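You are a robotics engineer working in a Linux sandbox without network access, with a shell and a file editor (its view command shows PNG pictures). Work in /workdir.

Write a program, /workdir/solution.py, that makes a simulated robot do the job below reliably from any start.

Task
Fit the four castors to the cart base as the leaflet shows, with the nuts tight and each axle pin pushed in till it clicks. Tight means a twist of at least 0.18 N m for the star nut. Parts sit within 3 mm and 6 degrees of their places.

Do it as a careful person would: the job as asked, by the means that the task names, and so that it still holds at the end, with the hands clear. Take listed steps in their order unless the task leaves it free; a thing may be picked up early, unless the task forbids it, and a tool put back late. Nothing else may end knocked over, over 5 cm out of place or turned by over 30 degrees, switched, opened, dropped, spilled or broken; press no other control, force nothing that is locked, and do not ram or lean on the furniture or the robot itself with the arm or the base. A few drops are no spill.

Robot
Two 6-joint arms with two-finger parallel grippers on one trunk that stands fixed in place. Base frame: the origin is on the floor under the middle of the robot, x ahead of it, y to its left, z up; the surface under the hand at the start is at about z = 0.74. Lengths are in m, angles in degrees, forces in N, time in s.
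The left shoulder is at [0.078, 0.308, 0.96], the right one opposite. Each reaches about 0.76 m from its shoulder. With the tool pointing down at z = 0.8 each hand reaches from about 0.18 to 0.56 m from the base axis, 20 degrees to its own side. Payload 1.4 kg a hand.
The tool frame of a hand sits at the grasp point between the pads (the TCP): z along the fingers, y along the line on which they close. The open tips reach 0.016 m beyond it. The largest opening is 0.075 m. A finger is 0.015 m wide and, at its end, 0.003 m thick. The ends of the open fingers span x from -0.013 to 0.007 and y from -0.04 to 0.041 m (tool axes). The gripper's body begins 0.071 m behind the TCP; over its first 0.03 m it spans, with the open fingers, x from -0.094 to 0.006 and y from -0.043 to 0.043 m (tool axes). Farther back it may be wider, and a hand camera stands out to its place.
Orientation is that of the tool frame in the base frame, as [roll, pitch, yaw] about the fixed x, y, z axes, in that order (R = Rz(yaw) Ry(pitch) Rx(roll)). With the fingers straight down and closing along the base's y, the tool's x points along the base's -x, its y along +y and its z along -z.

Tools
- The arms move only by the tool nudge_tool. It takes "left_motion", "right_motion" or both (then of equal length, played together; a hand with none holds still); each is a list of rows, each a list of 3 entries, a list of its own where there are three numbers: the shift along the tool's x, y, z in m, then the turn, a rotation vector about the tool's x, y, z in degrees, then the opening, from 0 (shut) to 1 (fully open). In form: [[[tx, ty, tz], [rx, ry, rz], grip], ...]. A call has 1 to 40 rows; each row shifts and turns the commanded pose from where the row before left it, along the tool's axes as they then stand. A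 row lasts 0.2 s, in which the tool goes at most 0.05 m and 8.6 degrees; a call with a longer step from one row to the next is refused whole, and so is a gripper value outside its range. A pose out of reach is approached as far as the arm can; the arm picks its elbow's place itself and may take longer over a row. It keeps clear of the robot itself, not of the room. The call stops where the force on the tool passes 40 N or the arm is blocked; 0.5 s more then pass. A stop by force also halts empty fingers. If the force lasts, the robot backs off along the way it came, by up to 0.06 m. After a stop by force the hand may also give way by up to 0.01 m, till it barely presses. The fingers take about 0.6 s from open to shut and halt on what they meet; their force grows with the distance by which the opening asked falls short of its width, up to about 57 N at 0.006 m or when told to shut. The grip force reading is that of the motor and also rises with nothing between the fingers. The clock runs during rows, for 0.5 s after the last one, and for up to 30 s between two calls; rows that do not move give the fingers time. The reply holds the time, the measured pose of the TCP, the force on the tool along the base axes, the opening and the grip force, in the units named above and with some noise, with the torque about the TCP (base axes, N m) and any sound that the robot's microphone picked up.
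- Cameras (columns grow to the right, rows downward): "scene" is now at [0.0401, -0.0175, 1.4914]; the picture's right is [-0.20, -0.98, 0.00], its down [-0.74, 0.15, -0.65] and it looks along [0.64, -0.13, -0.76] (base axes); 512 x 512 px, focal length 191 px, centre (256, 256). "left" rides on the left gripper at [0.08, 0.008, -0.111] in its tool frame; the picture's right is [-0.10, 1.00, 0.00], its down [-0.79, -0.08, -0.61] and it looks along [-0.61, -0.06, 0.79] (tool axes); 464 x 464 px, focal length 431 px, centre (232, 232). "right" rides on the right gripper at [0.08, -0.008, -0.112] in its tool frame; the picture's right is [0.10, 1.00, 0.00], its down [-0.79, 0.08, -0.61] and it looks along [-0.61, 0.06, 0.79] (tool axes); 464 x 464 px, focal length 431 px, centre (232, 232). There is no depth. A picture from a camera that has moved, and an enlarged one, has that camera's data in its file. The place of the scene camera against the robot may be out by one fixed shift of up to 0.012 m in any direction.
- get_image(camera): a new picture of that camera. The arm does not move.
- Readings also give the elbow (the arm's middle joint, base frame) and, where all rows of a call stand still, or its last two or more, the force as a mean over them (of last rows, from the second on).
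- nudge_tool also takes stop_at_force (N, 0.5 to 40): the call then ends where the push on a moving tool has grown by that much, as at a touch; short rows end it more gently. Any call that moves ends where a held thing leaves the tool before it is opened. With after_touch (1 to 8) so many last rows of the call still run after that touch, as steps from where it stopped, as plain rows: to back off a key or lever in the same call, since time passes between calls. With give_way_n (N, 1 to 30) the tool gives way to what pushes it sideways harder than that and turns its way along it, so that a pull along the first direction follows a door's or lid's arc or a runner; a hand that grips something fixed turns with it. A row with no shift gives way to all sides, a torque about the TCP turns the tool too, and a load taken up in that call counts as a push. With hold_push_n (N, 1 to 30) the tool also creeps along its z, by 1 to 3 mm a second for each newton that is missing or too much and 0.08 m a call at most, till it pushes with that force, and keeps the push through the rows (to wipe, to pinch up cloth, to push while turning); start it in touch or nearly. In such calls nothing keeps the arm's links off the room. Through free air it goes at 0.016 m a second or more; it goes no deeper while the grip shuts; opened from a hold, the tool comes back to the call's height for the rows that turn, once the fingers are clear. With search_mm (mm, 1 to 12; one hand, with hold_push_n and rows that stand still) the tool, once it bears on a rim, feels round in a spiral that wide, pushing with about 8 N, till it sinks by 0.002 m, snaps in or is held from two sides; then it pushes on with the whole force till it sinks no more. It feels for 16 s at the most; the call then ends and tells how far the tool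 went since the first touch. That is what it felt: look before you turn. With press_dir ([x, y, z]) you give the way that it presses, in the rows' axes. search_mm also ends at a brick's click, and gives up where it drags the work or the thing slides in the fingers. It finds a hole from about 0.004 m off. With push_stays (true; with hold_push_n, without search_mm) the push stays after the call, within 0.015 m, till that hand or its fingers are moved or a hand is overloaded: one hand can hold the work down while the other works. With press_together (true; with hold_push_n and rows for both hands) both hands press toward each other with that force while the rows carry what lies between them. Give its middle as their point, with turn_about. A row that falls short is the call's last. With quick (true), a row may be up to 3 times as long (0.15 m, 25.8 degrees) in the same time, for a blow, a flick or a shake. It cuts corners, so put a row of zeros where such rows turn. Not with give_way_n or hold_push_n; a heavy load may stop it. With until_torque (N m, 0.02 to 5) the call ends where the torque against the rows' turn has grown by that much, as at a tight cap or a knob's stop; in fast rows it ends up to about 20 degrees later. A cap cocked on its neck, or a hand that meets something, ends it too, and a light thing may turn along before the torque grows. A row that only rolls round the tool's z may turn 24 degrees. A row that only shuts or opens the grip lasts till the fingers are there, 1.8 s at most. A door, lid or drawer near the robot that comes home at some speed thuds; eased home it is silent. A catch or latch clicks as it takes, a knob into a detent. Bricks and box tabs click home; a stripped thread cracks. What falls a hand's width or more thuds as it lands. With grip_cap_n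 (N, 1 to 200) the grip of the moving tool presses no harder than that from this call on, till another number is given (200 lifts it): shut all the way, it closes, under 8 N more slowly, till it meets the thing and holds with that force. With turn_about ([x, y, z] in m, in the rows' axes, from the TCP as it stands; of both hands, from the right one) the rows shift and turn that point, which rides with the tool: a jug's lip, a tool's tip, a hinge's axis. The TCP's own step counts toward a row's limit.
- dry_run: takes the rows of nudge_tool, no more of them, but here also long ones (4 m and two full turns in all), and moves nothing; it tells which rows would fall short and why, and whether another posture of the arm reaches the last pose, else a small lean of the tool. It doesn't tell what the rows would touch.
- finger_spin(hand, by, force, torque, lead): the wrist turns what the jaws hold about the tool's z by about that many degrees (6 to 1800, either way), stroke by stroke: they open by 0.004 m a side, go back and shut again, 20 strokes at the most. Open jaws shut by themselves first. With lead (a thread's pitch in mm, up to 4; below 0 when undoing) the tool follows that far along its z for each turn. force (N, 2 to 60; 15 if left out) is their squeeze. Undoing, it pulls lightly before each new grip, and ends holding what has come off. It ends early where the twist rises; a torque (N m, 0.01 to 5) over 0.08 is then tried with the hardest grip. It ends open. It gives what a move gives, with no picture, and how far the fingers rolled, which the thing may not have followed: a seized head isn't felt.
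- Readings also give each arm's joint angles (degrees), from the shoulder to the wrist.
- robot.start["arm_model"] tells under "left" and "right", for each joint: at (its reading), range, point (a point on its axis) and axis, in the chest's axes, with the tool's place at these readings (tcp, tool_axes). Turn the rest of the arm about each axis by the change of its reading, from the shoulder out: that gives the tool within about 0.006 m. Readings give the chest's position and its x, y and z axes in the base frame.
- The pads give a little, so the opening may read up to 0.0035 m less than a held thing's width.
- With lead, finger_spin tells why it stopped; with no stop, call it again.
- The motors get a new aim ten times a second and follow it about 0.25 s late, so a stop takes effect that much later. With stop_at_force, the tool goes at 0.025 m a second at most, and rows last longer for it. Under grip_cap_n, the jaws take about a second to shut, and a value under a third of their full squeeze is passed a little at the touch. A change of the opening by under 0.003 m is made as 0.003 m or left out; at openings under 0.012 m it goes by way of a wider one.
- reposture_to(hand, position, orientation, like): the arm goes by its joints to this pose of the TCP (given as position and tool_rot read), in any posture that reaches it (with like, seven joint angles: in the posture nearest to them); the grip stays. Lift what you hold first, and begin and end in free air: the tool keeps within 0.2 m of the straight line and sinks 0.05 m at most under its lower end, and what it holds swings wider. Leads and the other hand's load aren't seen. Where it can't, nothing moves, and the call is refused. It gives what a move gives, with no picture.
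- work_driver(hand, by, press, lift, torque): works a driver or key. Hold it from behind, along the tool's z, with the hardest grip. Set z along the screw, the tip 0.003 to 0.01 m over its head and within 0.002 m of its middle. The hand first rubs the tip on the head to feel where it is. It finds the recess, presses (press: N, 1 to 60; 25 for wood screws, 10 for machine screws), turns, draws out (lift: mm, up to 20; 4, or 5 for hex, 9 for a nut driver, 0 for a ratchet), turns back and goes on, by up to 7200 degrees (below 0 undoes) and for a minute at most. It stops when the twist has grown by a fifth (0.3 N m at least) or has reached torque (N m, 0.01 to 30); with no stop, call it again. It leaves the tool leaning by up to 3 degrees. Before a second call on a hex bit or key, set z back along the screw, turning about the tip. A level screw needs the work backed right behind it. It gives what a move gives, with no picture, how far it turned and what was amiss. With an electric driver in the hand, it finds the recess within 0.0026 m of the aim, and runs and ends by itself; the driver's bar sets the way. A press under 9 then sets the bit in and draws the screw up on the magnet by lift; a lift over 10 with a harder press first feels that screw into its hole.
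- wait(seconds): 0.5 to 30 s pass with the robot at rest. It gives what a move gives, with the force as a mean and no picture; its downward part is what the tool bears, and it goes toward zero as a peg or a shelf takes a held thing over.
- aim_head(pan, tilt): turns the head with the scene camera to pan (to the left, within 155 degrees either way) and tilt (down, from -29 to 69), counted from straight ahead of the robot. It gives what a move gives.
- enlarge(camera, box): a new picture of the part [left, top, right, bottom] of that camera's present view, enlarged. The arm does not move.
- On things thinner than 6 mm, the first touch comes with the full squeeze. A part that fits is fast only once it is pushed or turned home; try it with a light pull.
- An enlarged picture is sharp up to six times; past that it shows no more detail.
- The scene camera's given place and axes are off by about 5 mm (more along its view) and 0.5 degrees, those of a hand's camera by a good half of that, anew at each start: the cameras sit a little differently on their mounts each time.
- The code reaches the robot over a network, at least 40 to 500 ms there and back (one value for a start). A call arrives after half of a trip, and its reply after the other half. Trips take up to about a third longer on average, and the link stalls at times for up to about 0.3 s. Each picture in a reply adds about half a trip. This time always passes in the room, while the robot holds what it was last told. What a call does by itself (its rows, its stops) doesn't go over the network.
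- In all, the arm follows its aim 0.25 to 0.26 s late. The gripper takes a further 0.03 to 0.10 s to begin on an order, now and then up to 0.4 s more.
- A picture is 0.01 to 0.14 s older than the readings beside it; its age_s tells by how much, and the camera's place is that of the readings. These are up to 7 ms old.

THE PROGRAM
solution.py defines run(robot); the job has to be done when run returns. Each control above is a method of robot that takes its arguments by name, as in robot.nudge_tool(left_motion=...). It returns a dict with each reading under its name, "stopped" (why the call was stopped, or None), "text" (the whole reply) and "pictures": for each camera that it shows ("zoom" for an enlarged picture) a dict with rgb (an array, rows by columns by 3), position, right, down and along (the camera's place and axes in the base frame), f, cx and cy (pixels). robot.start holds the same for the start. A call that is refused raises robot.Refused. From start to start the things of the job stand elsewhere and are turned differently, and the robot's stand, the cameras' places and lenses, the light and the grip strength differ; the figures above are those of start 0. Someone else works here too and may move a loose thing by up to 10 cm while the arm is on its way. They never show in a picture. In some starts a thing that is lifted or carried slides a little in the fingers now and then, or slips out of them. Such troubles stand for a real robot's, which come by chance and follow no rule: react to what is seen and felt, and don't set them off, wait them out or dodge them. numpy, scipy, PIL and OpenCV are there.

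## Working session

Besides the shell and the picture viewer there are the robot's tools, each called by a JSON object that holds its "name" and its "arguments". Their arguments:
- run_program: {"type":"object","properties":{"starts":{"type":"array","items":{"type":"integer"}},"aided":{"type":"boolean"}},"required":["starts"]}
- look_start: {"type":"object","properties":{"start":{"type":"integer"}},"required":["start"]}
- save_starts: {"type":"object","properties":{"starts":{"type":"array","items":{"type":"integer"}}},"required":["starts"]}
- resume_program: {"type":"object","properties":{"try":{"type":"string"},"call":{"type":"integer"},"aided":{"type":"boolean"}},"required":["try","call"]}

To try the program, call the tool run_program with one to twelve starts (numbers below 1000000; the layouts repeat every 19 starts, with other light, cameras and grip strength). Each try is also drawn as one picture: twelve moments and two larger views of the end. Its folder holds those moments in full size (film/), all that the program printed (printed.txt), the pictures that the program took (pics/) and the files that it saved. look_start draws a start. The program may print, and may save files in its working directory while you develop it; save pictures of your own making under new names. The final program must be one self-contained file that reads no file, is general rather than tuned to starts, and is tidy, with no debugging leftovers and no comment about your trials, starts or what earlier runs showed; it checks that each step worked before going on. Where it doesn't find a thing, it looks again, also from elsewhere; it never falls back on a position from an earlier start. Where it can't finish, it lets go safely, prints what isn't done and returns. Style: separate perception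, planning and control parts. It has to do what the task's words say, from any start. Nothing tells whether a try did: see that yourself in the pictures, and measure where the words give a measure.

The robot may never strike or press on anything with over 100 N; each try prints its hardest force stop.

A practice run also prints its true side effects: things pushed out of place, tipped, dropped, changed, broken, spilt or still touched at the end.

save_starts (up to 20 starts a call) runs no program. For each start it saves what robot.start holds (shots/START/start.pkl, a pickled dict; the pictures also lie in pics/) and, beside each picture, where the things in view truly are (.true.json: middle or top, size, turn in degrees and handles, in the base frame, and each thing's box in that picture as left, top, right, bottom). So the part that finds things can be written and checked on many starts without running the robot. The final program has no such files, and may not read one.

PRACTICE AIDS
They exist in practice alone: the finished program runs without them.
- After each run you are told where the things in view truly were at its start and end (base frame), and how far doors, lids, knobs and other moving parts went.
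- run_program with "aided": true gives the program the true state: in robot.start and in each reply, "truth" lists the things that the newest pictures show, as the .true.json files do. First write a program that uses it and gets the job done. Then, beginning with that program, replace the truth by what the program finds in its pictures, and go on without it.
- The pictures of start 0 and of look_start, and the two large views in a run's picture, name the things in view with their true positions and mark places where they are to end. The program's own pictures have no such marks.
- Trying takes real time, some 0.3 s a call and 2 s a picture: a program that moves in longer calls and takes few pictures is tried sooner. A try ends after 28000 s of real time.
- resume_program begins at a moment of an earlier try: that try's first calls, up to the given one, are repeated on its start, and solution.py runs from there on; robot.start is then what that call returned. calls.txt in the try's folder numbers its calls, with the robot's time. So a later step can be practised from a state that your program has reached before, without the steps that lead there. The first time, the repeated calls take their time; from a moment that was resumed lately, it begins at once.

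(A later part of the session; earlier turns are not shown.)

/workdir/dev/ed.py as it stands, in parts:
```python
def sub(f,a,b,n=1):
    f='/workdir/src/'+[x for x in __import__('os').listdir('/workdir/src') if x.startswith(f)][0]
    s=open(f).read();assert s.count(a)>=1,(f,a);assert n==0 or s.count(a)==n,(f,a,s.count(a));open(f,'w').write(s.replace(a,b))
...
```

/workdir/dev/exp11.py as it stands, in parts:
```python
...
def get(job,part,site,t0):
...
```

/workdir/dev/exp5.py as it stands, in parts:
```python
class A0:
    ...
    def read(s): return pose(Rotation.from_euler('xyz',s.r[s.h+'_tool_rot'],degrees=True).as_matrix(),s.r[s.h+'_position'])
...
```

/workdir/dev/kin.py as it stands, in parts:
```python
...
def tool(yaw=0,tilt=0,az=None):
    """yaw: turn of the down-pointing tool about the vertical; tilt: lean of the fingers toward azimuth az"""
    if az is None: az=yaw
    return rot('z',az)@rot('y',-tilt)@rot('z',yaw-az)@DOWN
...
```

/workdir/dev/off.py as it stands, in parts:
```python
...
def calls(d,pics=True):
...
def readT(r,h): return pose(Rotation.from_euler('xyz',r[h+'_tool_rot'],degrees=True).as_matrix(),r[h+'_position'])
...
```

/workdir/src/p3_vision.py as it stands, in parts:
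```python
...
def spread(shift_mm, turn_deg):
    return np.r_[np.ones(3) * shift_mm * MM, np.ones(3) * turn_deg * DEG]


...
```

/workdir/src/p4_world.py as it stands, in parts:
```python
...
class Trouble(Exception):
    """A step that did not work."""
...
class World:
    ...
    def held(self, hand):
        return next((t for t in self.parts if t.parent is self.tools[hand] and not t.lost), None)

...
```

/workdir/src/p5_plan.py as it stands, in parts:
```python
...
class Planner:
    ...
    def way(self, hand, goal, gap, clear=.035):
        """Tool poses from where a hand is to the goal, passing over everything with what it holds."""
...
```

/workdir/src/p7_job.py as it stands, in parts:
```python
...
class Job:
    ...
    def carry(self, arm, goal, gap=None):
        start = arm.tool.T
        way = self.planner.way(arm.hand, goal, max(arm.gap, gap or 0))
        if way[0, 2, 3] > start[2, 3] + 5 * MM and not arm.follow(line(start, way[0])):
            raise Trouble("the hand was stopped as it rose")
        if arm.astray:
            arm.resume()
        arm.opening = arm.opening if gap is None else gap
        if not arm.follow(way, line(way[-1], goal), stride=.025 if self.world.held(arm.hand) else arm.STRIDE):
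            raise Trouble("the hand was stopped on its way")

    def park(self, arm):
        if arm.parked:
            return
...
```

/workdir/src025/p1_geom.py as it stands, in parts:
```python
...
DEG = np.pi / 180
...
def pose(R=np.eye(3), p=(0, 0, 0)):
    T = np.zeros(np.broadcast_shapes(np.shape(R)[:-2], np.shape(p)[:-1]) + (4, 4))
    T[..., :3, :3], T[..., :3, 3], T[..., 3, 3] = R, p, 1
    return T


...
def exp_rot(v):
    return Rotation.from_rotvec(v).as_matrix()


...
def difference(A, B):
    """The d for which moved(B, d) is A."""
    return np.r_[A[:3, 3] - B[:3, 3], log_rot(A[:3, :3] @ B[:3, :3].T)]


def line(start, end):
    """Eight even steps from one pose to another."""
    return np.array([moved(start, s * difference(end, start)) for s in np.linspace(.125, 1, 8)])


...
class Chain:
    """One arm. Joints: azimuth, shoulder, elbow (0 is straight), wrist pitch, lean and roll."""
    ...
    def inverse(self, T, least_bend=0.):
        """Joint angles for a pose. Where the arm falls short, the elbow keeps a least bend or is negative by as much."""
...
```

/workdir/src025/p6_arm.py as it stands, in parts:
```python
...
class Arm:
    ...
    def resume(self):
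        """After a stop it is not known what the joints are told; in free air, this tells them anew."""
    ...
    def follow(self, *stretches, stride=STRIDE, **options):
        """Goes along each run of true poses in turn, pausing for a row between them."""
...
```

View /workdir/pics/m.png

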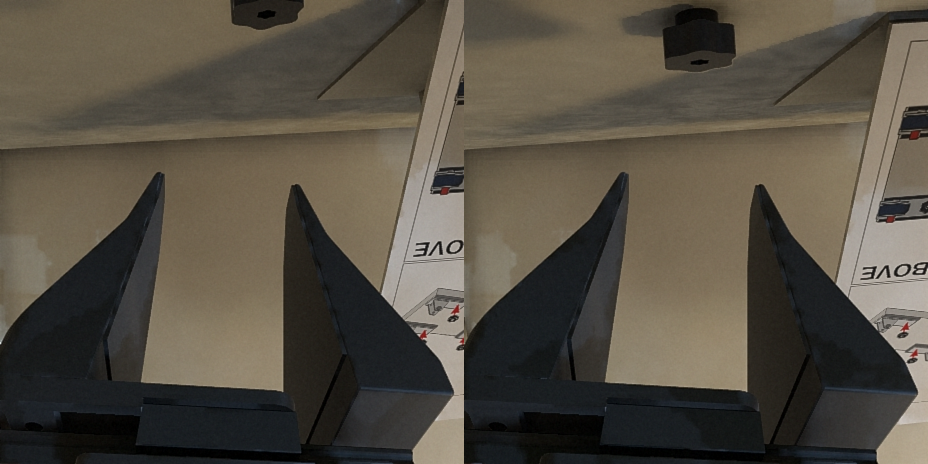

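```bash
cd /workdir && cat > dev/t40.py <<'E'
exec(open('/workdir/dev/off.py').read())
C=calls('026_start116',False)
ch=Chain(C[0][2],'right')
aim=readT(C[0][2],'right')
for n,c in enumerate(C[:106]):
    r=c[2]
    if c[0]=='reposture_to' and c[1]['hand']=='right':
        aim=pose(Rotation.from_euler('xyz',c[1]['orientation'],degrees=True).as_matrix(),c[1]['position'])
    rows=c[1].get('right_motion',[]) if c[0]=='nudge_tool' else []
    qs=[]
    for t,w,g in rows:
        aim=aim@pose(exp_rot(np.array(w)*DEG),np.array(t)); qs.append(ch.inverse(aim)/DEG)
    if rows and n in (15,17,19,20,22,24,33,34,57,58,86,87,103,104):
        print(n,len(rows),'t',r['time']-C[n-1][2]['time'],'aim-read',difference(aim,readT(r,'right'))/spread(1,1),'dq',(ch.inverse(aim)-ch.inverse(readT(r,'right')))/DEG,bool(r['stopped']))
        if r['stopped']: print(np.array(qs[-5:]))
    if r.get('stopped'): aim=readT(r,'right')
E
python3 dev/t40.py
```

```text
15 23 t 5.899999999999999 aim-read [ 1.24  0.16 -2.57  0.23 -0.72 -0.08] dq [-0.03 -0.76  2.59 -2.57 -0.1   0.2 ] True
[[ 1.46 66.56  9.   54.03 -3.42  7.57]
 [ 1.46 70.18  9.   50.41 -3.42  7.57]
 [ 1.46 73.8   9.   46.79 -3.42  7.57]
 [ 1.46 77.13  9.58 42.87 -3.42  7.57]
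 [ 1.46 77.27 16.69 35.62 -3.42  7.57]]
17 3 t 1.3000000000000043 aim-read [ 0.44  0.46  1.13  0.22 -0.01 -0.03] dq [-0.    0.22 -0.68  0.43 -0.12  0.19] FalseTraceback (most recent call last):
  File "/workdir/dev/t40.py", line 14, in <module>
    print(n,len(rows),'t',r['time']-C[n-1][2]['time'],'aim-read',difference(aim,readT(r,'right'))/spread(1,1),'dq',(ch.inverse(aim)-ch.inverse(readT(r,'right')))/DEG,bool(r['stopped']))
                                    ~~~~~~~~~^^^^^^^^
KeyError: 'time'
```

```bash
cd /workdir && sed -i "s/'t',r\['time'\]-C\[n-1\]\[2\]\['time'\],//" dev/t40.py && python3 dev/t40.py; sed -n 670,690p runs/024_start118/log.txt | cut -c1-330
```

```text
15 23 aim-read [ 1.24  0.16 -2.57  0.23 -0.72 -0.08] dq [-0.03 -0.76  2.59 -2.57 -0.1   0.2 ] True
[[ 1.46 66.56  9.   54.03 -3.42  7.57]
 [ 1.46 70.18  9.   50.41 -3.42  7.57]
 [ 1.46 73.8   9.   46.79 -3.42  7.57]
 [ 1.46 77.13  9.58 42.87 -3.42  7.57]
 [ 1.46 77.27 16.69 35.62 -3.42  7.57]]
17 3 aim-read [ 0.44  0.46  1.13  0.22 -0.01 -0.03] dq [-0.    0.22 -0.68  0.43 -0.12  0.19] False
19 4 aim-read [ 2.3   1.8   7.24 -0.12 -1.02 -0.28] dq [ 0.25 -2.39  3.86 -2.49  0.51  0.21] False
20 1 aim-read [ -8.26   2.23 -18.93  -0.19   2.28  -0.23] dq [ 0.32  0.23  2.36 -0.31  0.47  0.28] True
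[[ 3.38 84.76 11.74 32.35 -0.63  9.81]]
22 5 aim-read [-0.72  0.91 -0.52  0.02  0.94 -0.01] dq [ 0.08  2.73 -5.95  4.16  0.03  0.11] False
24 7 aim-read [ -3.44   0.47 -11.3   -0.31   2.1    0.23] dq [ 0.12  1.71 -1.09  1.5   0.11 -0.18] False
33 1 aim-read [ 2.55  0.23  6.5   0.06 -0.85 -0.07] dq [ 0.01 -0.34 -0.64  0.11  0.02  0.08] False
34 9 aim-read [ -5.57  -1.87 -18.21  -0.1    1.94  -0.25] dq [-0.12  1.46  0.1   0.38  0.12  0.06] False
57 2 aim-read [-0.95 -0.36  0.94  0.1  -0.05 -0.07] dq [-0.04 -0.53  0.77 -0.3  -0.07  0.06] False
58 16 aim-read [ -5.46   0.14 -23.86   0.36   2.73   0.06] dq [-0.06  2.82 -2.21  2.11 -0.31  0.18] True
[[-0.66 73.3  14.01 42.18 -3.61 87.1 ]
 [-0.66 73.23 20.6  35.66 -3.61 87.1 ]
 [-0.66 74.86 23.81 30.82 -3.61 87.1 ]
 [-0.66 77.48 25.04 26.97 -3.61 87.1 ]
 [-0.66 80.87 24.72 23.91 -3.61 87.1 ]]
86 3 aim-read [ 2.45 -0.97 14.65 -0.02 -1.18 -0.04] dq [-0.09 -1.05 -0.53  0.41 -0.06  0.  ] False
87 17 aim-read [ -7.06   1.   -26.63  -0.67   3.23   0.2 ] dq [ 0.23  3.36 -2.49  2.4   0.29 -0.27] True
[[ 4.94 65.7  10.79 58.8   2.13  1.21]
 [ 4.94 69.35 10.79 55.15  2.13  1.21]
 [ 4.94 72.73 11.32 51.24  2.13  1.21]
 [ 4.94 72.   20.22 43.07  2.13  1.21]
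 [ 4.94 73.4  24.89 37.    2.13  1.21]]
103 4 aim-read [ 3.54  0.51 17.16  0.24 -2.08 -0.1 ] dq [ 0.02 -1.93  0.96 -1.12  0.04  0.13] False
104 18 aim-read [ 6.77  7.34  4.42  0.87 -0.82  0.17] dq [ 0.18  0.74 -2.39  0.47 -0.23  0.05] True
[[31.08 46.23 57.16 62.04  0.77  0.18]
 [33.21 45.05 59.69 63.03  0.66  0.09]
 [35.24 44.42 62.86 62.74  0.56  0.01]
 [35.24 44.42 62.86 62.74  0.56  0.01]
 [35.24 44.58 63.12 62.33  0.56  0.01]]
[738]     push left 3.9 [ 1.32 -1.78  0.29  0.56  0.41] true [-23.52  26.55  12.    97.     1.53  24.    13.06]
[739]     push left 3.7 [ 1.33 -2.31  0.19  0.66  0.4 ] true [-23.52  26.55  12.    97.     1.53  24.    13.06]
[740]     yaw left 2.6 [ 1.92 -2.5   0.5   0.94  0.45] true [-22.52  26.57  11.    97.     1.53  24.    13.06]
[741]     rolls left 8.9 [-3.35 10.78 -0.71  3.66  1.55] true [-22.52  26.57  12.    92.     0.51  24.99  12.06]
[742] HEARD None ['right hand out of reach, approached as far as the arm can: row 1 (row 1: joint 3 at its end (1 is at the shoulder); short by 0.005 m and 3.0 degrees)']
[742]     y left -5.8 [ 8.38 46.51  4.27 -1.34  1.9 ] true [nan nan nan nan nan nan nan]
[743] look pin:0.46 board:0.04 pad:0.05 pad:0.11 pad:0.00 fork:0.07 fork:0.07 fork:0.11 pad:0.05 fork:0.08 nut:0.12 wheel:0.06
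[743] END [ 1.52 14.36 60.33] [nan nan nan nan nan nan nan] snapped False
[744] HEARD stopped in row 2 (right hand): the arm was blocked (hand on something outside); the commanded pose is now the measured one ['right hand out of reach, approached as far as the arm can: row 1 (row 1: joint 3 at its end (1 is at the shoulder); short by 0.009 m and 0.0 degrees)', 'stopped in row 2 (right hand): the arm w
[745] HEARD stopped in row 2 (right hand): the arm was blocked; the commanded pose is now the measured one ['stopped in row 2 (right hand): the arm was blocked; the commanded pose is now the measured one']
[746] resumed [ 1.17 -2.57  1.57 -4.9   2.49 -0.53]
[747] slid pin 0.44 -> 0.53 [-0.75  0.02  1.18  0.02 -3.38  0.76]
[747] look pin:0.55 fork:0.40 fork:0.30 base*:0.89
[747] drop pin 6.7 166 [ 0.42 -0.1 ]
[749] HEARD stopped in row 10 (right hand): the arm was blocked; the commanded pose is now the measured one ['stopped in row 10 (right hand): the arm was blocked; the commanded pose is now the measured one']
[749] TROUBLE the hand was stopped on its way
[750] look pin*:0.52 base:0.37 wheel:0.12 wheel:0.26 pin:0.68
[750] held pin 0.52 gap 12.5 vs grip [ -2.33   0.18   1.67  -0.07 -14.73  -0.19]
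[750] drop pin 3.6 0 [0.48 0.12]
[751] resumed [-0.07 -0.07 -0.33 -0.05 -0.01  0.04]
[753] slid pin 0.45 -> 0.66 [ -0.24   0.06  -2.56  -0.02 -18.59   0.47]
```

```bash
cd /workdir && cp -r src src026 && cat > /tmp/e.py <<'E'
exec(open('/workdir/dev/ed.py').read())
sub('p7','''        if not arm.follow(way, line(way[-1], goal), stride=.025 if self.world.held(arm.hand) else arm.STRIDE):
            raise Trouble("the hand was stopped on its way")
''','''        if not arm.follow(way, line(way[-1], goal), stride=.025 if self.world.held(arm.hand) else arm.STRIDE):
            if np.linalg.norm(difference(arm.tool.T, goal) / spread(32, 10)) > 1:
                raise Trouble("the hand was stopped on its way")
            arm.resume()
''')
E
python3 /tmp/e.py; cat src/p4_world.py; cat dev/main.py; cat dev/rec.py | head -60; cat build.sh
```

```text
# ---------------------------------------------------------------- perception: the workplace

TABLE_Z = .74
LEAFLET_X, LEAFLET_HALF = .205, .225   # the leaflet stands this far behind the middle of the board
WALL = .6                              # the room may end this far beside that middle
UPRIGHT = np.eye(3)
RESTS = dict(   # the usual ways a thing lies: its turn from upright, the period and the step of its heading
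    base=[(UPRIGHT, 180, 4)],
    pad=[(UPRIGHT, 180, 7.5)],
    fork=[(UPRIGHT, 360, 7.5)],
    wheel=[(UPRIGHT, 180, 12)],
    pin=[(UPRIGHT, 360, 15)],
    nut=[(UPRIGHT, 60, 15), (turn("x", 53 * DEG), 360, 20)])
FALLEN = dict(
    base=[], pad=[],
    fork=[(turn("x", 91 * DEG), 360, 10), (turn("x", -96 * DEG), 360, 10), (turn("y", -147 * DEG), 360, 10)],
    wheel=[(turn("x", 90 * DEG), 1, 1), (turn("x", 70 * DEG), 360, 30), (turn("x", 30 * DEG), 360, 20)],
    pin=[(turn("y", -90 * DEG), 1, 1)],
    nut=[(turn("x", 180 * DEG), 60, 15), (turn("x", 90 * DEG), 360, 20)])
PROPPED = dict(
    nut=[(turn("x", tilt * DEG) @ turn("z", spin * DEG), 360, 20) for tilt, spin in ((28, 0), (40, 30), (72, 0), (80, 30), (110, 0), (140, 0))],
    pin=[(turn("y", tilt * DEG), 360, 15) for tilt in (-50, -20, 15, 40)])
TOPS = dict(board=(BOARD_HALF, 0), base=(BASE_HALF, BASE_TOP), pad=(np.array([52, 25]) * MM, PAD_THICK * MM),
            fork=(np.array([52, 18]) * MM, PLATE_THICK * MM), rest=(np.array([20, 7]) * MM, 7 * MM))
ALL_RESTS = {kind: RESTS[kind] + FALLEN[kind] for kind in RESTS}
ANYHOW = {kind: ALL_RESTS[kind] + PROPPED.get(kind, []) for kind in RESTS}
CLEAR = dict(board=.25, base=.3, pad=.35, fork=.3, wheel=.35, pin=.35, nut=.35, finger=.3)   # least score of a true fit
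SURE = .52                                                                                     # score beyond doubt


class Trouble(Exception):
    """A step that did not work."""


def swing_of(part):
    """By how many degrees a part may have swung in the fingers; pictures tell less of that than the grip does for a pin."""
    return 1 if part.kind == "pin" else 4


def read_pose(reply, hand):
    return pose(Rotation.from_euler("xyz", reply[hand + "_tool_rot"], degrees=True).as_matrix(), reply[hand + "_position"])


class World:
    """Finds the kit with the head camera and keeps track of it with the hand cameras."""

    def __init__(self, robot, chains):
        self.robot, self.belief = robot, Belief()
        self.board, self.base = Frame(self.belief, "board"), Frame(self.belief, "base")
        self.parts = [Frame(self.belief, kind) for kind in ("pad", "fork", "wheel", "pin", "nut") for _ in range(4)]
        self.sites = leaflet_sites(self.base)
        self.holders, self.head, self.wide, self.leaflet = [], None, None, 0.
        self.leads, self.mirages = {}, []
        self.spare = Frame(self.belief)
        self.tools, self.cameras, self.fingers = {}, {}, {}
        self.preview = View(robot.start["pictures"][HANDS[0]], Frame(self.belief), near=True)
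        for hand, chain in chains.items():
            read = read_pose(robot.start, hand)
            tool = self.tools[hand] = Tool(self.belief, chain, read)
            mount = inv(read) @ camera_pose(robot.start["pictures"][hand])
            self.cameras[hand] = Frame(self.belief).put(tool.T @ mount, tool, spread(2.3, .3))
            self.fingers[hand] = [Frame(self.belief, "finger", finger_shape(side)).put(tool.T, tool, spread(.1, 0))
                                  for side in (1, -1)]

    # -- what lies where

    def held(self, hand):
        return next((t for t in self.parts if t.parent is self.tools[hand] and not t.lost), None)

    def standing(self):
        return [t for t in [self.board, self.base] + self.parts if not t.lost and not isinstance(t.parent, Tool)]

    def loose(self):
        return [t for t in self.parts if not t.lost and t.parent is self.board]

    def fitted(self, *kinds):
        return [site.part for site in self.sites if site.part and site.kind in (kinds or STEPS)]

    def pins(self):
        return [t for t in self.parts if t.kind == "pin" and not t.lost]

    def support(self, points):
        """Height of the flat top under each point."""
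        if self.board.lost:
            return np.full(np.shape(points)[:-1], TABLE_Z)
        height = self.board.T[2, 3] - BOARD_THICK
        tops = [self.board] + [h for h in self.holders if h.kind in TOPS]
        for thing in tops if self.base.lost else tops + [self.base] + self.fitted("pad", "fork"):
            (half, top), T = TOPS[thing.kind], thing.T
            over = (np.abs((points - T[:3, 3]) @ T[:3, :2]) < half).all(-1)
            height = np.maximum(height, over * (T[2, 3] + top))
        return height

    def lying(self, kind, R, point, floor=None):
        """The pose of a thing with these axes whose middle is over the point and which touches what is under it."""
        shape = SHAPES[kind]
        floor = self.support(point) if floor is None else floor
        T = pose(R, point - R @ shape.centre)
        T[..., 2, 3] = floor - (R[..., 2, :] @ shape.corners.T).min(-1)
        return T

    def is_level(self, thing, T):
        """Whether a thing at T lies squarely on what is under it."""
        axis = "xyz".index(SYMMETRY[thing.kind][1] or "z")
        lowest = apply(T, thing.shape.corners)[:, 2].min() - self.support(apply(T, thing.shape.centre))
        return abs(lowest) < 1.5 * MM and abs(wrap(np.arccos(np.clip(T[2, axis], -1, 1)), 90 * DEG)) < 1.5 * DEG

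    def lay(self, thing, T, mm=3., deg=5., propped=False):
        """Believes that a loose thing lies at T, with its height and tilt in doubt unless it lies level."""
        if thing is self.board:
            return thing.put(T, None, spread((20, 20, 1), (.05, .05, 2)))
        height, tilt = (3, 7) if thing is not self.base and (propped or not self.is_level(thing, T)) else (.3, .3)
        return thing.put(T, self.board, spread((mm, mm, height), (tilt, tilt, deg)))

    def lose(self, part):
        """Gives a part up for lost, remembering where it was last."""
        self.lay(part, part.T).lost = True

    def miss(self, part, felt=False):
        """Takes note that a part was not found where it seemed to be, by a hand camera or by the fingers."""
        self.mirages.append((part.kind, part.middle, felt))
        part.misses += 1

    def forget_misses(self, kind):
        self.mirages = [mirage for mirage in self.mirages if mirage[0] != kind]

    def vacant(self, thing, T):
        """Whether a thing could lie at T: not in another part, on the leaflet or far from the board."""
        middle, size = apply(T, thing.shape.centre), np.ptp(thing.shape.corners, axis=0)
        if thing is self.board:
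            return True
        (x, y, _), eye = apply(inv(self.board.T), [middle, self.head.T[:3, 3]])
        sight_lines = np.interp((LEAFLET_X, x), (eye[0], max(x, LEAFLET_X)), (eye[1], y))
        if x > LEAFLET_X and (np.abs(sight_lines - self.leaflet) < LEAFLET_HALF).any() or not (-.215 < x < .3 and abs(y) < WALL):
            return False
        for other in self.standing():
            apart = np.linalg.norm((other.middle - middle)[:2])
            if other in self.parts and other is not thing and apart < .08:
                depth = max(solid.depth(apply(inv(other.T), middle)[None])[0] for solid in other.shape.solids)
                if depth > -.35 * size.min() or other.kind == thing.kind and apart < .8 * size[:2].min():
                    return False
        return True

    def share_in_sight(self, hand, T, thing):
        """How much of a thing's outline the hand's camera would see with the tool at T."""
        self.preview.camera.anchor = T @ self.cameras[hand].local
        return Fit(self.preview, [thing], self.standing() + self.holders).share(thing)

    def sees(self, hand, T, thing):
        """Whether the hand's camera would see enough of a thing, and from high enough, to measure it."""
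        ray = (T @ self.cameras[hand].local)[:3, 3] - thing.middle
        return ray[2] > .35 * np.linalg.norm(ray) and self.share_in_sight(hand, T, thing) > .55

    # -- finding things in a picture

    def search(self, view, kind, centres, span, rests=None, lift=0., ways=RESTS):
        """Likely poses of a thing within the span of the given points, each with its score and the view."""
        shape, found = SHAPES[kind], []
        for centre in centres:
            floor = self.support(centre) + lift
            reach = span * view.f / np.linalg.norm(centre - view.camera.T[:3, 3])
            for R in rests or [turn("z", a * DEG) @ R for R, period, step in ways[kind] for a in np.arange(0, period, step)]:
                T = self.lying(kind, R, centre, floor)
                middle = apply(T, shape.centre)
                for score, slid in view.slide(view.edges(shape, T, clip=False), reach, 60, 2):
                    found.append((score, R, view.pixels(middle) + slid, middle[2], floor - lift))
        found.sort(key=lambda f: -f[0])
        guesses = []
        for score, R, uv, z, floor in found[:150]:
            floor_there = self.support(view.on_plane(uv, z))
            point = view.on_plane(uv, z + floor_there - floor)
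            guesses.append((score, view, self.lying(kind, R, point, floor_there + lift)))
        return guesses

    def try_fit(self, view, thing, blockers, span=0):
        """The score and the refined pose of one thing, leaving the belief as it is."""
        fit = Fit(view, [thing], blockers)
        found = fit.edges() if span else None
        if found:
            self.belief.x[:] = fit.jumps(found, span)[0]
        fit.refine((6, 4, 3, 2))
        score, T = fit.scores.get(thing, 0) * min(1, fit.counts.get(thing, 0) / 20), thing.T
        fit.undo()
        return score, T

    def weigh(self, view, thing, T, blockers, propped=False):
        """The score and the refined pose of a guess at where a lost thing lies."""
        score, T = self.try_fit(view, self.lay(thing, T, propped=propped), blockers, 0 if thing in self.parts else 12)
        thing.lost = True
        if view.near:
            score *= min(1, 2 * Fit(view, [thing], blockers).share(thing))
        if thing.kind == "nut":
            black = view.darkness(thing.shape.solids[0], T, [b for b in blockers if b in self.parts])
            score *= min(1, .85 + black if view.near else .3 + 1.2 * black)
        if thing.kind == "pin":
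            score *= min(1, .2 + 1.4 * view.reds(self.pins())[view.rings(thing.shape.solids[0], T, (.2, .45, .7))].mean())
        corners, middle = apply(T, thing.shape.corners), apply(T, thing.shape.centre)
        sunk = thing in self.parts and corners[:, 2].min() < self.support(corners).min() - MM
        belied = sum(kind == thing.kind and (felt or not view.near) and np.linalg.norm((middle - point)[:2]) < .03
                     for kind, point, felt in self.mirages)
        return score - .08 * propped - .08 * sunk - .1 * belied, T

    def adopt(self, things, guesses, blockers=(), leeway=.1, lenience=0., tries=4):
        """Gives things of one kind the best of the guessed poses that hold up; those left over are lost.

        A pose counts for less the farther it is from where one of them was last, beyond the leeway.
        Gives the places that were looked at, the likeliest first."""
        probe, spots = things[0], []
        apart = .6 * np.sort(np.ptp(probe.shape.corners, axis=0))[1]
        last = {thing: thing.T for thing in things if thing.parent}

        def away(T, thing):
            return np.linalg.norm((apply(T, probe.shape.centre) - apply(last.get(thing, T), probe.shape.centre))[:2])

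        def merit(trial):
            distance = min(away(trial[-1], thing) for thing in things)
            return trial[0] - .1 * (distance > apart) - .1 * (distance > .13)

        for thing in things:
            thing.lost = True
        blockers = self.standing() + list(blockers)
        for _, view, T in sorted(guesses, key=merit, reverse=True):
            middle = apply(T, probe.shape.centre)
            spot = next((s for s in spots if np.linalg.norm(middle - s[0]) < apart), None)
            if (len(spot[2]) < tries if spot else len(spots) < len(things) + 6) and self.vacant(probe, T):
                if not spot:
                    spots.append((middle, view, []))
                (spot or spots[-1])[2].append(self.weigh(view, probe, T, blockers))
        spots.sort(key=lambda s: -max(map(merit, s[2])))
        for _, view, tried in spots[:len(things) + 2] if probe in self.parts else []:
            score, T = max(tried, key=merit)
            if .2 < score < SURE + .1:
                closer = self.search(view, probe.kind, [apply(T, probe.shape.centre)], apart, ways=ANYHOW)
                tried += [self.weigh(view, probe, U, blockers) for _, _, U in closer[:30]]
                tried += [self.weigh(view, probe, U, blockers, True) for _, U in sorted(tried, key=merit)[-5:]]
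        waiting = list(things)
        for score, T in sorted((t for spot in spots for t in spot[2]), key=merit, reverse=True):
            if waiting and min(score, merit((score, T)) + leeway) > CLEAR[probe.kind] + .05 - lenience and self.vacant(waiting[0], T):
                thing = min(waiting, key=lambda t: away(T, t))
                self.lay(thing, T).score = score
                waiting.remove(thing)
        if probe in waiting:
            probe.put(last.get(probe, np.eye(4)), self.board if probe in last else None, 0).lost = True
        DEBUG("adopt", probe.kind, len(things), len(waiting), np.array([max(t[0] for t in s[2]) for s in spots]))
        return [middle for middle, _, _ in spots]

    def confirm(self, view, things, blockers):
        """Fits things to a picture, leaving out those that are not where they were thought to be."""
        scores = {}
        for _ in range(3):
            fit = Fit(view, things, blockers)
            fit.lock()
            scores.update({t: s for t, s in fit.scores.items() if fit.counts[t] > 12})
            amiss = [t for t in fit.scores if fit.scores[t] < CLEAR[t.kind]]
            things = [t for t in fit.scores if t not in amiss]
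            if any(fit.counts[t] > 12 for t in things) and not any(fit.counts[t] > 12 for t in amiss):
                fit.keep()
                break
            fit.undo()
            if not amiss:
                break
        return scores

    # -- the head camera

    def zoom(self, point, half):
        """An enlarged head-camera picture of the surroundings of a point."""
        u, v = self.wide.pixels(point)
        w = int(half * self.wide.f / np.linalg.norm(point - self.head.T[:3, 3]))
        u, v = (int(np.clip(c, w, n - w)) for c, n in zip((u, v), self.wide.limit))
        return View(self.robot.enlarge(camera="scene", box=[u - w, v - w, u + w, v + w])["pictures"]["zoom"], self.head)

    def grid(self, xs, ys):
        return [apply(self.board.T, (x, y, 0)) for x in xs for y in ys]

    def find_board(self):
        self.robot.aim_head(pan=0, tilt=56)
        picture = self.robot.get_image(camera="scene")["pictures"]["scene"]
        self.head = Frame(self.belief).put(camera_pose(picture), None, spread(8, .5))
        self.wide = View(picture, self.head)
        view = self.zoom(np.array([.5, 0, TABLE_Z]), .6)
        centres = [np.array([x, y, TABLE_Z]) for x in np.arange(.42, .63, .04) for y in np.arange(-.2, .21, .08)]
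        headings = [turn("z", a * DEG) for a in np.arange(-12, 12.1, 2)]
        self.adopt([self.board], self.search(view, "board", centres, .05, headings))
        if self.board.lost:
            raise Trouble("the kit's board is not in sight")
        self.confirm(view, [self.board], [])
        self.find_leaflet(view)

    def find_leaflet(self, view):
        """Finds the middle of the leaflet along the board's far edge by its print."""
        step = 2 * MM
        ys, zs = np.arange(-.4, .4, step), np.arange(.04, .16, step)
        uv = view.pixels(apply(self.board.T, block([LEAFLET_X + .035], ys, zs))).astype(np.float32).reshape(len(ys), -1, 2)
        grey = np.log(cv2.remap(view.rgb, uv[..., 0], uv[..., 1], cv2.INTER_LINEAR).mean(2) + 12)
        printed = (np.abs(grey[:, 2:] - grey[:, :-2]).max(1) / .12).clip(0, 1) ** 2
        self.leaflet = ys[np.convolve(printed, np.hanning(2 * LEAFLET_HALF / step) ** .25, "same").argmax()]

    def find_base(self):
        view, before = self.zoom(self.board.middle, .36), self.base.T
        self.adopt([self.base], self.search(view, "base", self.grid((-.1, -.03, .04), (-.08, 0, .08)), .05))
        if self.base.lost:
            raise Trouble("the cart base is not in sight")
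        self.lay(self.base, nearest_like("base", self.base.T, before))

    def red_spots(self, view):
        """Where the heads of lost pins in a picture may lie: at the height of the board or of the base."""
        _, _, stats, middles = cv2.connectedComponentsWithStats(view.reds(self.pins()).astype(np.uint8))
        spots = sorted((k for k in range(1, len(stats)) if 30 < stats[k, cv2.CC_STAT_AREA] < 6000), key=lambda k: -stats[k, -1])
        points = [view.on_plane(middles[k], self.board.T[2, 3] + up + 7 * MM) for k in spots[:8] for up in (0, BASE_TOP)]
        return [point for point in points if abs(point[2] - self.support(point)) < 22 * MM]

    def scan(self, view, kind, ways, lift=0.):
        """Likely poses of a thing anywhere in a picture."""
        if kind == "pin":
            return self.search(view, kind, self.red_spots(view), .025, lift=lift, ways=ways)
        places = (np.arange(4) + .5) / 4
        centres = [view.on_plane(view.limit * (u, v), self.board.T[2, 3]) for u in places for v in places]
        span = .14 * view.limit[0] * np.linalg.norm(centres[0] - view.camera.T[:3, 3]) / view.f
        return self.search(view, kind, centres, span, lift=lift, ways=ways)

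    def check(self, views):
        """Fits all that stands to the head camera's pictures; gives the best score of each thing."""
        scores = {}
        for view in views:
            for thing, score in self.confirm(view, self.standing(), self.standing() + self.holders).items():
                scores[thing] = max(score, scores.get(thing, 0))
        return scores

    def survey(self):
        """Checks every thing with the head camera and looks for those that are lost; gives their scores."""
        first = not self.holders
        if self.board.lost:
            self.find_board()
        views = [self.zoom(middle, .23) for middle in self.grid([-.005], (.42, .14, -.14, -.42))]
        for least in (SURE, CLEAR["base"]):
            if self.base.lost:
                self.find_base()
            self.base.loosen(spread((2, 2, 0), (0, 0, 1)))
            for thing, score in self.check(views).items():
                faint = score < (least if thing is self.base else CLEAR[thing.kind] + .05)
                thing.lost = faint and thing.parent is self.board and not thing.sighted
            if not self.base.lost:
                break
        for ways, kind in product((RESTS, ALL_RESTS)[not first:], ("pad", "fork", "wheel", "pin", "nut")):
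            lost = [t for t in self.parts if t.kind == kind and t.lost]
            if lost:
                guesses = [g for view in views for g in self.scan(view, kind, ways, .007 * (ways is RESTS and kind == "pin"))]
                guesses += [(1, view, t.T) for t in lost for view in views if t.parent and view.inside(view.pixels(t.middle), 25)]
                self.leads[kind] = self.adopt(lost, guesses)[:len(lost) + 2]
        scores = self.check(views)
        if first:
            self.add_holders()
        return scores

    def add_holders(self):
        """Wheels come in cradles and pins on rests, which stay where they are."""
        for part in self.parts:
            if part.kind in ("wheel", "pin") and not part.lost:
                T = pose(turn("z", heading(part.T[:3, 0])), np.r_[part.T[:2, 3], self.board.T[2, 3]])
                self.holders.append(Frame(self.belief, "cradle" if part.kind == "wheel" else "rest").put(T, self.board, 0))
                if part.kind == "pin":
                    part.put(T @ shift(z=.014), self.board, spread((3, 3, .3), (1, 1, 4)))

    # -- the hand cameras

    def hand_view(self, hand, gap):
        picture = self.robot.get_image(camera=hand)["pictures"][hand]
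        tool, camera = self.tools[hand], self.cameras[hand]
        tool.q = tool.chain.inverse(camera_pose(picture) @ inv(camera.anchor))
        tool.drift()
        for finger, side in zip(self.fingers[hand], (1, -1)):
            finger.anchor = shift(y=side * gap / 2)
        return View(picture, camera, near=True)

    def follow_held(self, view, part, blockers):
        """Measures how a part sits in the fingers, where it may have slid or swung, unless something hides it."""
        tool, fingers = part.parent, [b for b in blockers if b.kind == "finger"]
        slip = spread((1.2, .3, 2.4), (1.5, swing_of(part), 1.5))
        part.loosen(.15 * slip)
        seen, whole = (len(Fit(view, [part], others).edges().get(part, ())) for others in (blockers, fingers))
        if seen < .75 * whole:
            return part.score
        score, _ = self.try_fit(view, part, blockers)
        usual, tried = max(SURE, part.score - .08) if seen == whole else CLEAR[part.kind] - .1, []
        self.spare.kind, self.spare.shape = part.kind, part.shape
        for swing, spin in product((0, 8, -8, 18, -18, 30, -30, 45, -45), (0, 15, 30, 45) if part.kind == "nut" else (0,)):
            if max([score] + [t[0] for t in tried]) < usual:
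                T = tool.T @ shift(z=.008) @ pose(turn("y", swing * DEG)) @ shift(z=-.008) @ part.local @ pose(turn("z", spin * DEG))
                tried.append(self.try_fit(view, self.spare.put(T, tool, 2 * slip), fingers, 40))
        best, T = max(tried, key=lambda t: t[0], default=(0, None))
        if best > max(score + .08, CLEAR[part.kind] + .1):
            DEBUG("slid", part.kind, "%.2f -> %.2f" % (score, best), difference(inv(tool.T) @ T, part.local) / spread(1, 1))
            part.put(T, tool, slip)
        part.score = self.confirm(view, [part], blockers).get(part, 0)
        return part.score

    def follow_loose(self, view, part, blockers):
        """Measures where a loose part lies, looking round for it if it is not where it was."""
        before, others = part.T, [b for b in blockers if b not in self.standing() and b is not part]
        lenience = .04 * min(part.misses, 2)
        if part.lost:
            self.adopt([part], self.scan(view, part.kind, ALL_RESTS), others, .1, lenience - .05)
        else:
            part.loosen(spread((1.5, 1.5, .1), (0, 0, 2)))
            score, T = self.try_fit(view, part, blockers, 16)
            if score < SURE:
                centres = [part.middle + (x, y, 0) for x in (-.06, 0, .06) for y in (-.06, 0, .06)]
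                guesses = [(1, view, T), (1, view, before)] + self.search(view, part.kind, centres, .04, ways=ALL_RESTS)
                self.adopt([part], guesses, others, 0, lenience)
            if part.lost:
                self.miss(part)
        part.sighted = not part.lost
        return 0 if part.lost else self.confirm(view, [part], blockers).get(part, 0)

    def follow_base(self, view, blockers):
        """Measures where the base lies with what is on it; it is lost if none of that is seen in its place."""
        self.base.loosen(spread((1.5, 1.5, .1), (0, 0, 1)))
        things = [self.base] + self.fitted()
        in_sight = sum(edges[:, 8].sum() for edges in Fit(view, things, blockers).edges().values()) > 60
        scores = self.confirm(view, things, blockers)
        self.base.lost = in_sight and all(score < CLEAR[thing.kind] + .05 for thing, score in scores.items())
        return scores

    def follow_nut(self, view, nut, blockers):
        """Measures how high a nut stands on its stud, whichever way its lobes point."""
        sigma, T = spread((.3, .3, 1.5), (.7, .7, 8)), nut.T
        tried = [self.try_fit(view, nut.put(T @ pose(turn("z", a * DEG)), self.base, sigma), blockers) for a in (0, 15, 30, 45)]
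        nut.put(max(tried, key=lambda t: t[0])[1], self.base, sigma)
        return self.confirm(view, [nut], blockers).get(nut, 0)

    def look(self, hand, gap, sought=None):
        """Updates the belief from a hand-camera picture; gives the score of each thing in sight."""
        view, held, scores = self.hand_view(hand, gap), self.held(hand), {}
        things = self.standing()
        blockers = things + self.holders + self.fingers[hand] + [held] * bool(held)
        if held:
            scores[held] = self.follow_held(view, held, blockers)
        else:
            self.confirm(view, self.fingers[hand], self.fingers[hand])
        for thing in things:
            if thing.parent is self.board:
                thing.loosen(spread((.1, .1, 0), (0, 0, .05)) * (3 if thing is self.base else 1))
        apart = [self.base] + self.fitted() if sought is self.base else [sought]
        apart = [] if self.tools[hand].strange else apart
        scores.update(self.confirm(view, [t for t in things if t not in apart], blockers))
        if sought is self.base:
            scores.update(self.follow_base(view, blockers))
        elif sought:
            scores[sought] = (self.follow_nut if sought in self.fitted() else self.follow_loose)(view, sought, blockers)
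        SHOW(self, view, scores, blockers, sought or held)
        return scores
import traceback
def CHECKPOINT(job):
    r=job.world.robot;job.world.robot=None
    for a in job.arms.values(): a.robot=None
    try: open('state_%04d.pkl'%r.n,'wb').write(dumps(job))
    except Exception as e: DEBUG('nocheck',e)
    job.world.robot=r
    for a in job.arms.values(): a.robot=r
import io,types
class PK(pickle.Pickler):
    def persistent_id(s,o):
        if isinstance(o,type) and globals().get(o.__name__) is o and o.__module__==Job.__module__: return ('c',o.__name__)
        if isinstance(o,Shape):
            for k,v in SHAPES.items():
                if v is o: return ('s',k)
            return ('f',int(np.sign(o.centre[1])))
class UP_(pickle.Unpickler):
    def persistent_load(s,p): return globals()[p[1]] if p[0]=='c' else SHAPES[p[1]] if p[0]=='s' else finger_shape(p[1])
def dumps(o):
    if o.world.wide is not None: o.world.wide.maps={};o.world.wide.rgb=None;o.world.wide.slopes=None
    o.world.preview.rgb=None
    f=io.BytesIO();PK(f).dump(o);return f.getvalue()
def restore(path,robot):
    job=UP_(open(path,'rb')).load();job.world.robot=robot
    for a in job.arms.values(): a.robot=robot
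    return job
def SUMMARY(job):
    return ' '.join(k+':'+''.join('+' if s.done else '-' for s in job.world.sites if s.kind==k) for k in STEPS)
_adv=Job.advance;_last=[None]
def _advance(job,site):
    if site is not _last[0]:
        _last[0]=site;DEBUG('=====',site.kind,site.corner,site.T[:2,3]);CHECKPOINT(job)
        if site.kind not in KINDS: raise SystemError('kinds done')
    return _adv(job,site)
def run(robot):
    robot=Rec(robot);LOG[:]=[open('log.txt','w'),robot];Job.advance=_advance
    try:
        if STATE:
            robot.n=int(STATE[-8:-4]);job=restore(STATE,robot)
        else:
            job=Job(robot);job.prepare()
        try: job.assemble()
        except Trouble as t: DEBUG('FAILED',t);print('FAILED',t)
        CHECKPOINT(job);job.stand_down()
    except Exception:
        DEBUG(traceback.format_exc());print(traceback.format_exc()[-200:])
    print(SUMMARY(job),'effort',sum(job.effort.values()),robot.n,'calls %.0f s'%(time.time()-robot.t0))


# ---- development only
import pickle, time, sys
np.set_printoptions(precision=2, suppress=True, linewidth=200)
CAP=[2700,7500]
class Rec:
    def __init__(s, robot):
        s._r = robot; s.start = robot.start; s.Refused = robot.Refused
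        s.f = open('calls.pkl', 'wb'); s.n = s.chunk = 0; s.t0 = time.time()
        s._put('start', {}, robot.start)
    def _put(s, name, kw, r):
        r = dict(r)
        if r.get('pictures'):
            r['pictures'] = {k: dict(v, rgb=cv2.imencode('.png', np.ascontiguousarray(v['rgb']))[1].tobytes()) for k, v in r['pictures'].items()}
        if s.f.tell() > 3e7: s.chunk += 1; s.f.close(); s.f = open('calls%02d.pkl' % s.chunk, 'wb')
        pickle.dump((name, kw, r, time.time() - s.t0), s.f); s.f.flush()
    def __getattr__(s, name):
        fn = getattr(s._r, name)
        def call(**kw):
            if s.n > CAP[0] or time.time() - s.t0 > CAP[1]: raise SystemError('cap')
            r = fn(**kw); s.n += 1; TRUTH['t'] = r.get('truth') or TRUTH.get('t'); s._put(name, kw, r); return r
        return call
#!/bin/bash
# build.sh KINDS SITES STATE
cd /workdir; cat src/p*.py dev/rec.py dev/dbg.py > solution.py
echo "KINDS=${1:-STEPS}; SITES=${2:-None}; STATE=${3:-None}; FAR=${4:-None}" >> solution.py; cat dev/main.py >> solution.py; python3 -m py_compile solution.py
```

```bash
cd /workdir && python3 dev/smoke.py 021_start100 2>&1 | tail -3 && ./build.sh && tail -5 solution.py | cut -c1-100
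```

```text
021_start100 pad:++++ fork:++++ nut:++++ wheel:++++ pin:++++ 59 goes 1140 calls 3464 rows 16 s
        except Trouble as t: DEBUG('FAILED',t);print('FAILED',t)
        CHECKPOINT(job);job.stand_down()
    except Exception:
        DEBUG(traceback.format_exc());print(traceback.format_exc()[-200:])
    print(SUMMARY(job),'effort',sum(job.effort.values()),robot.n,'calls %.0f s'%(time.time()-robot.t
```

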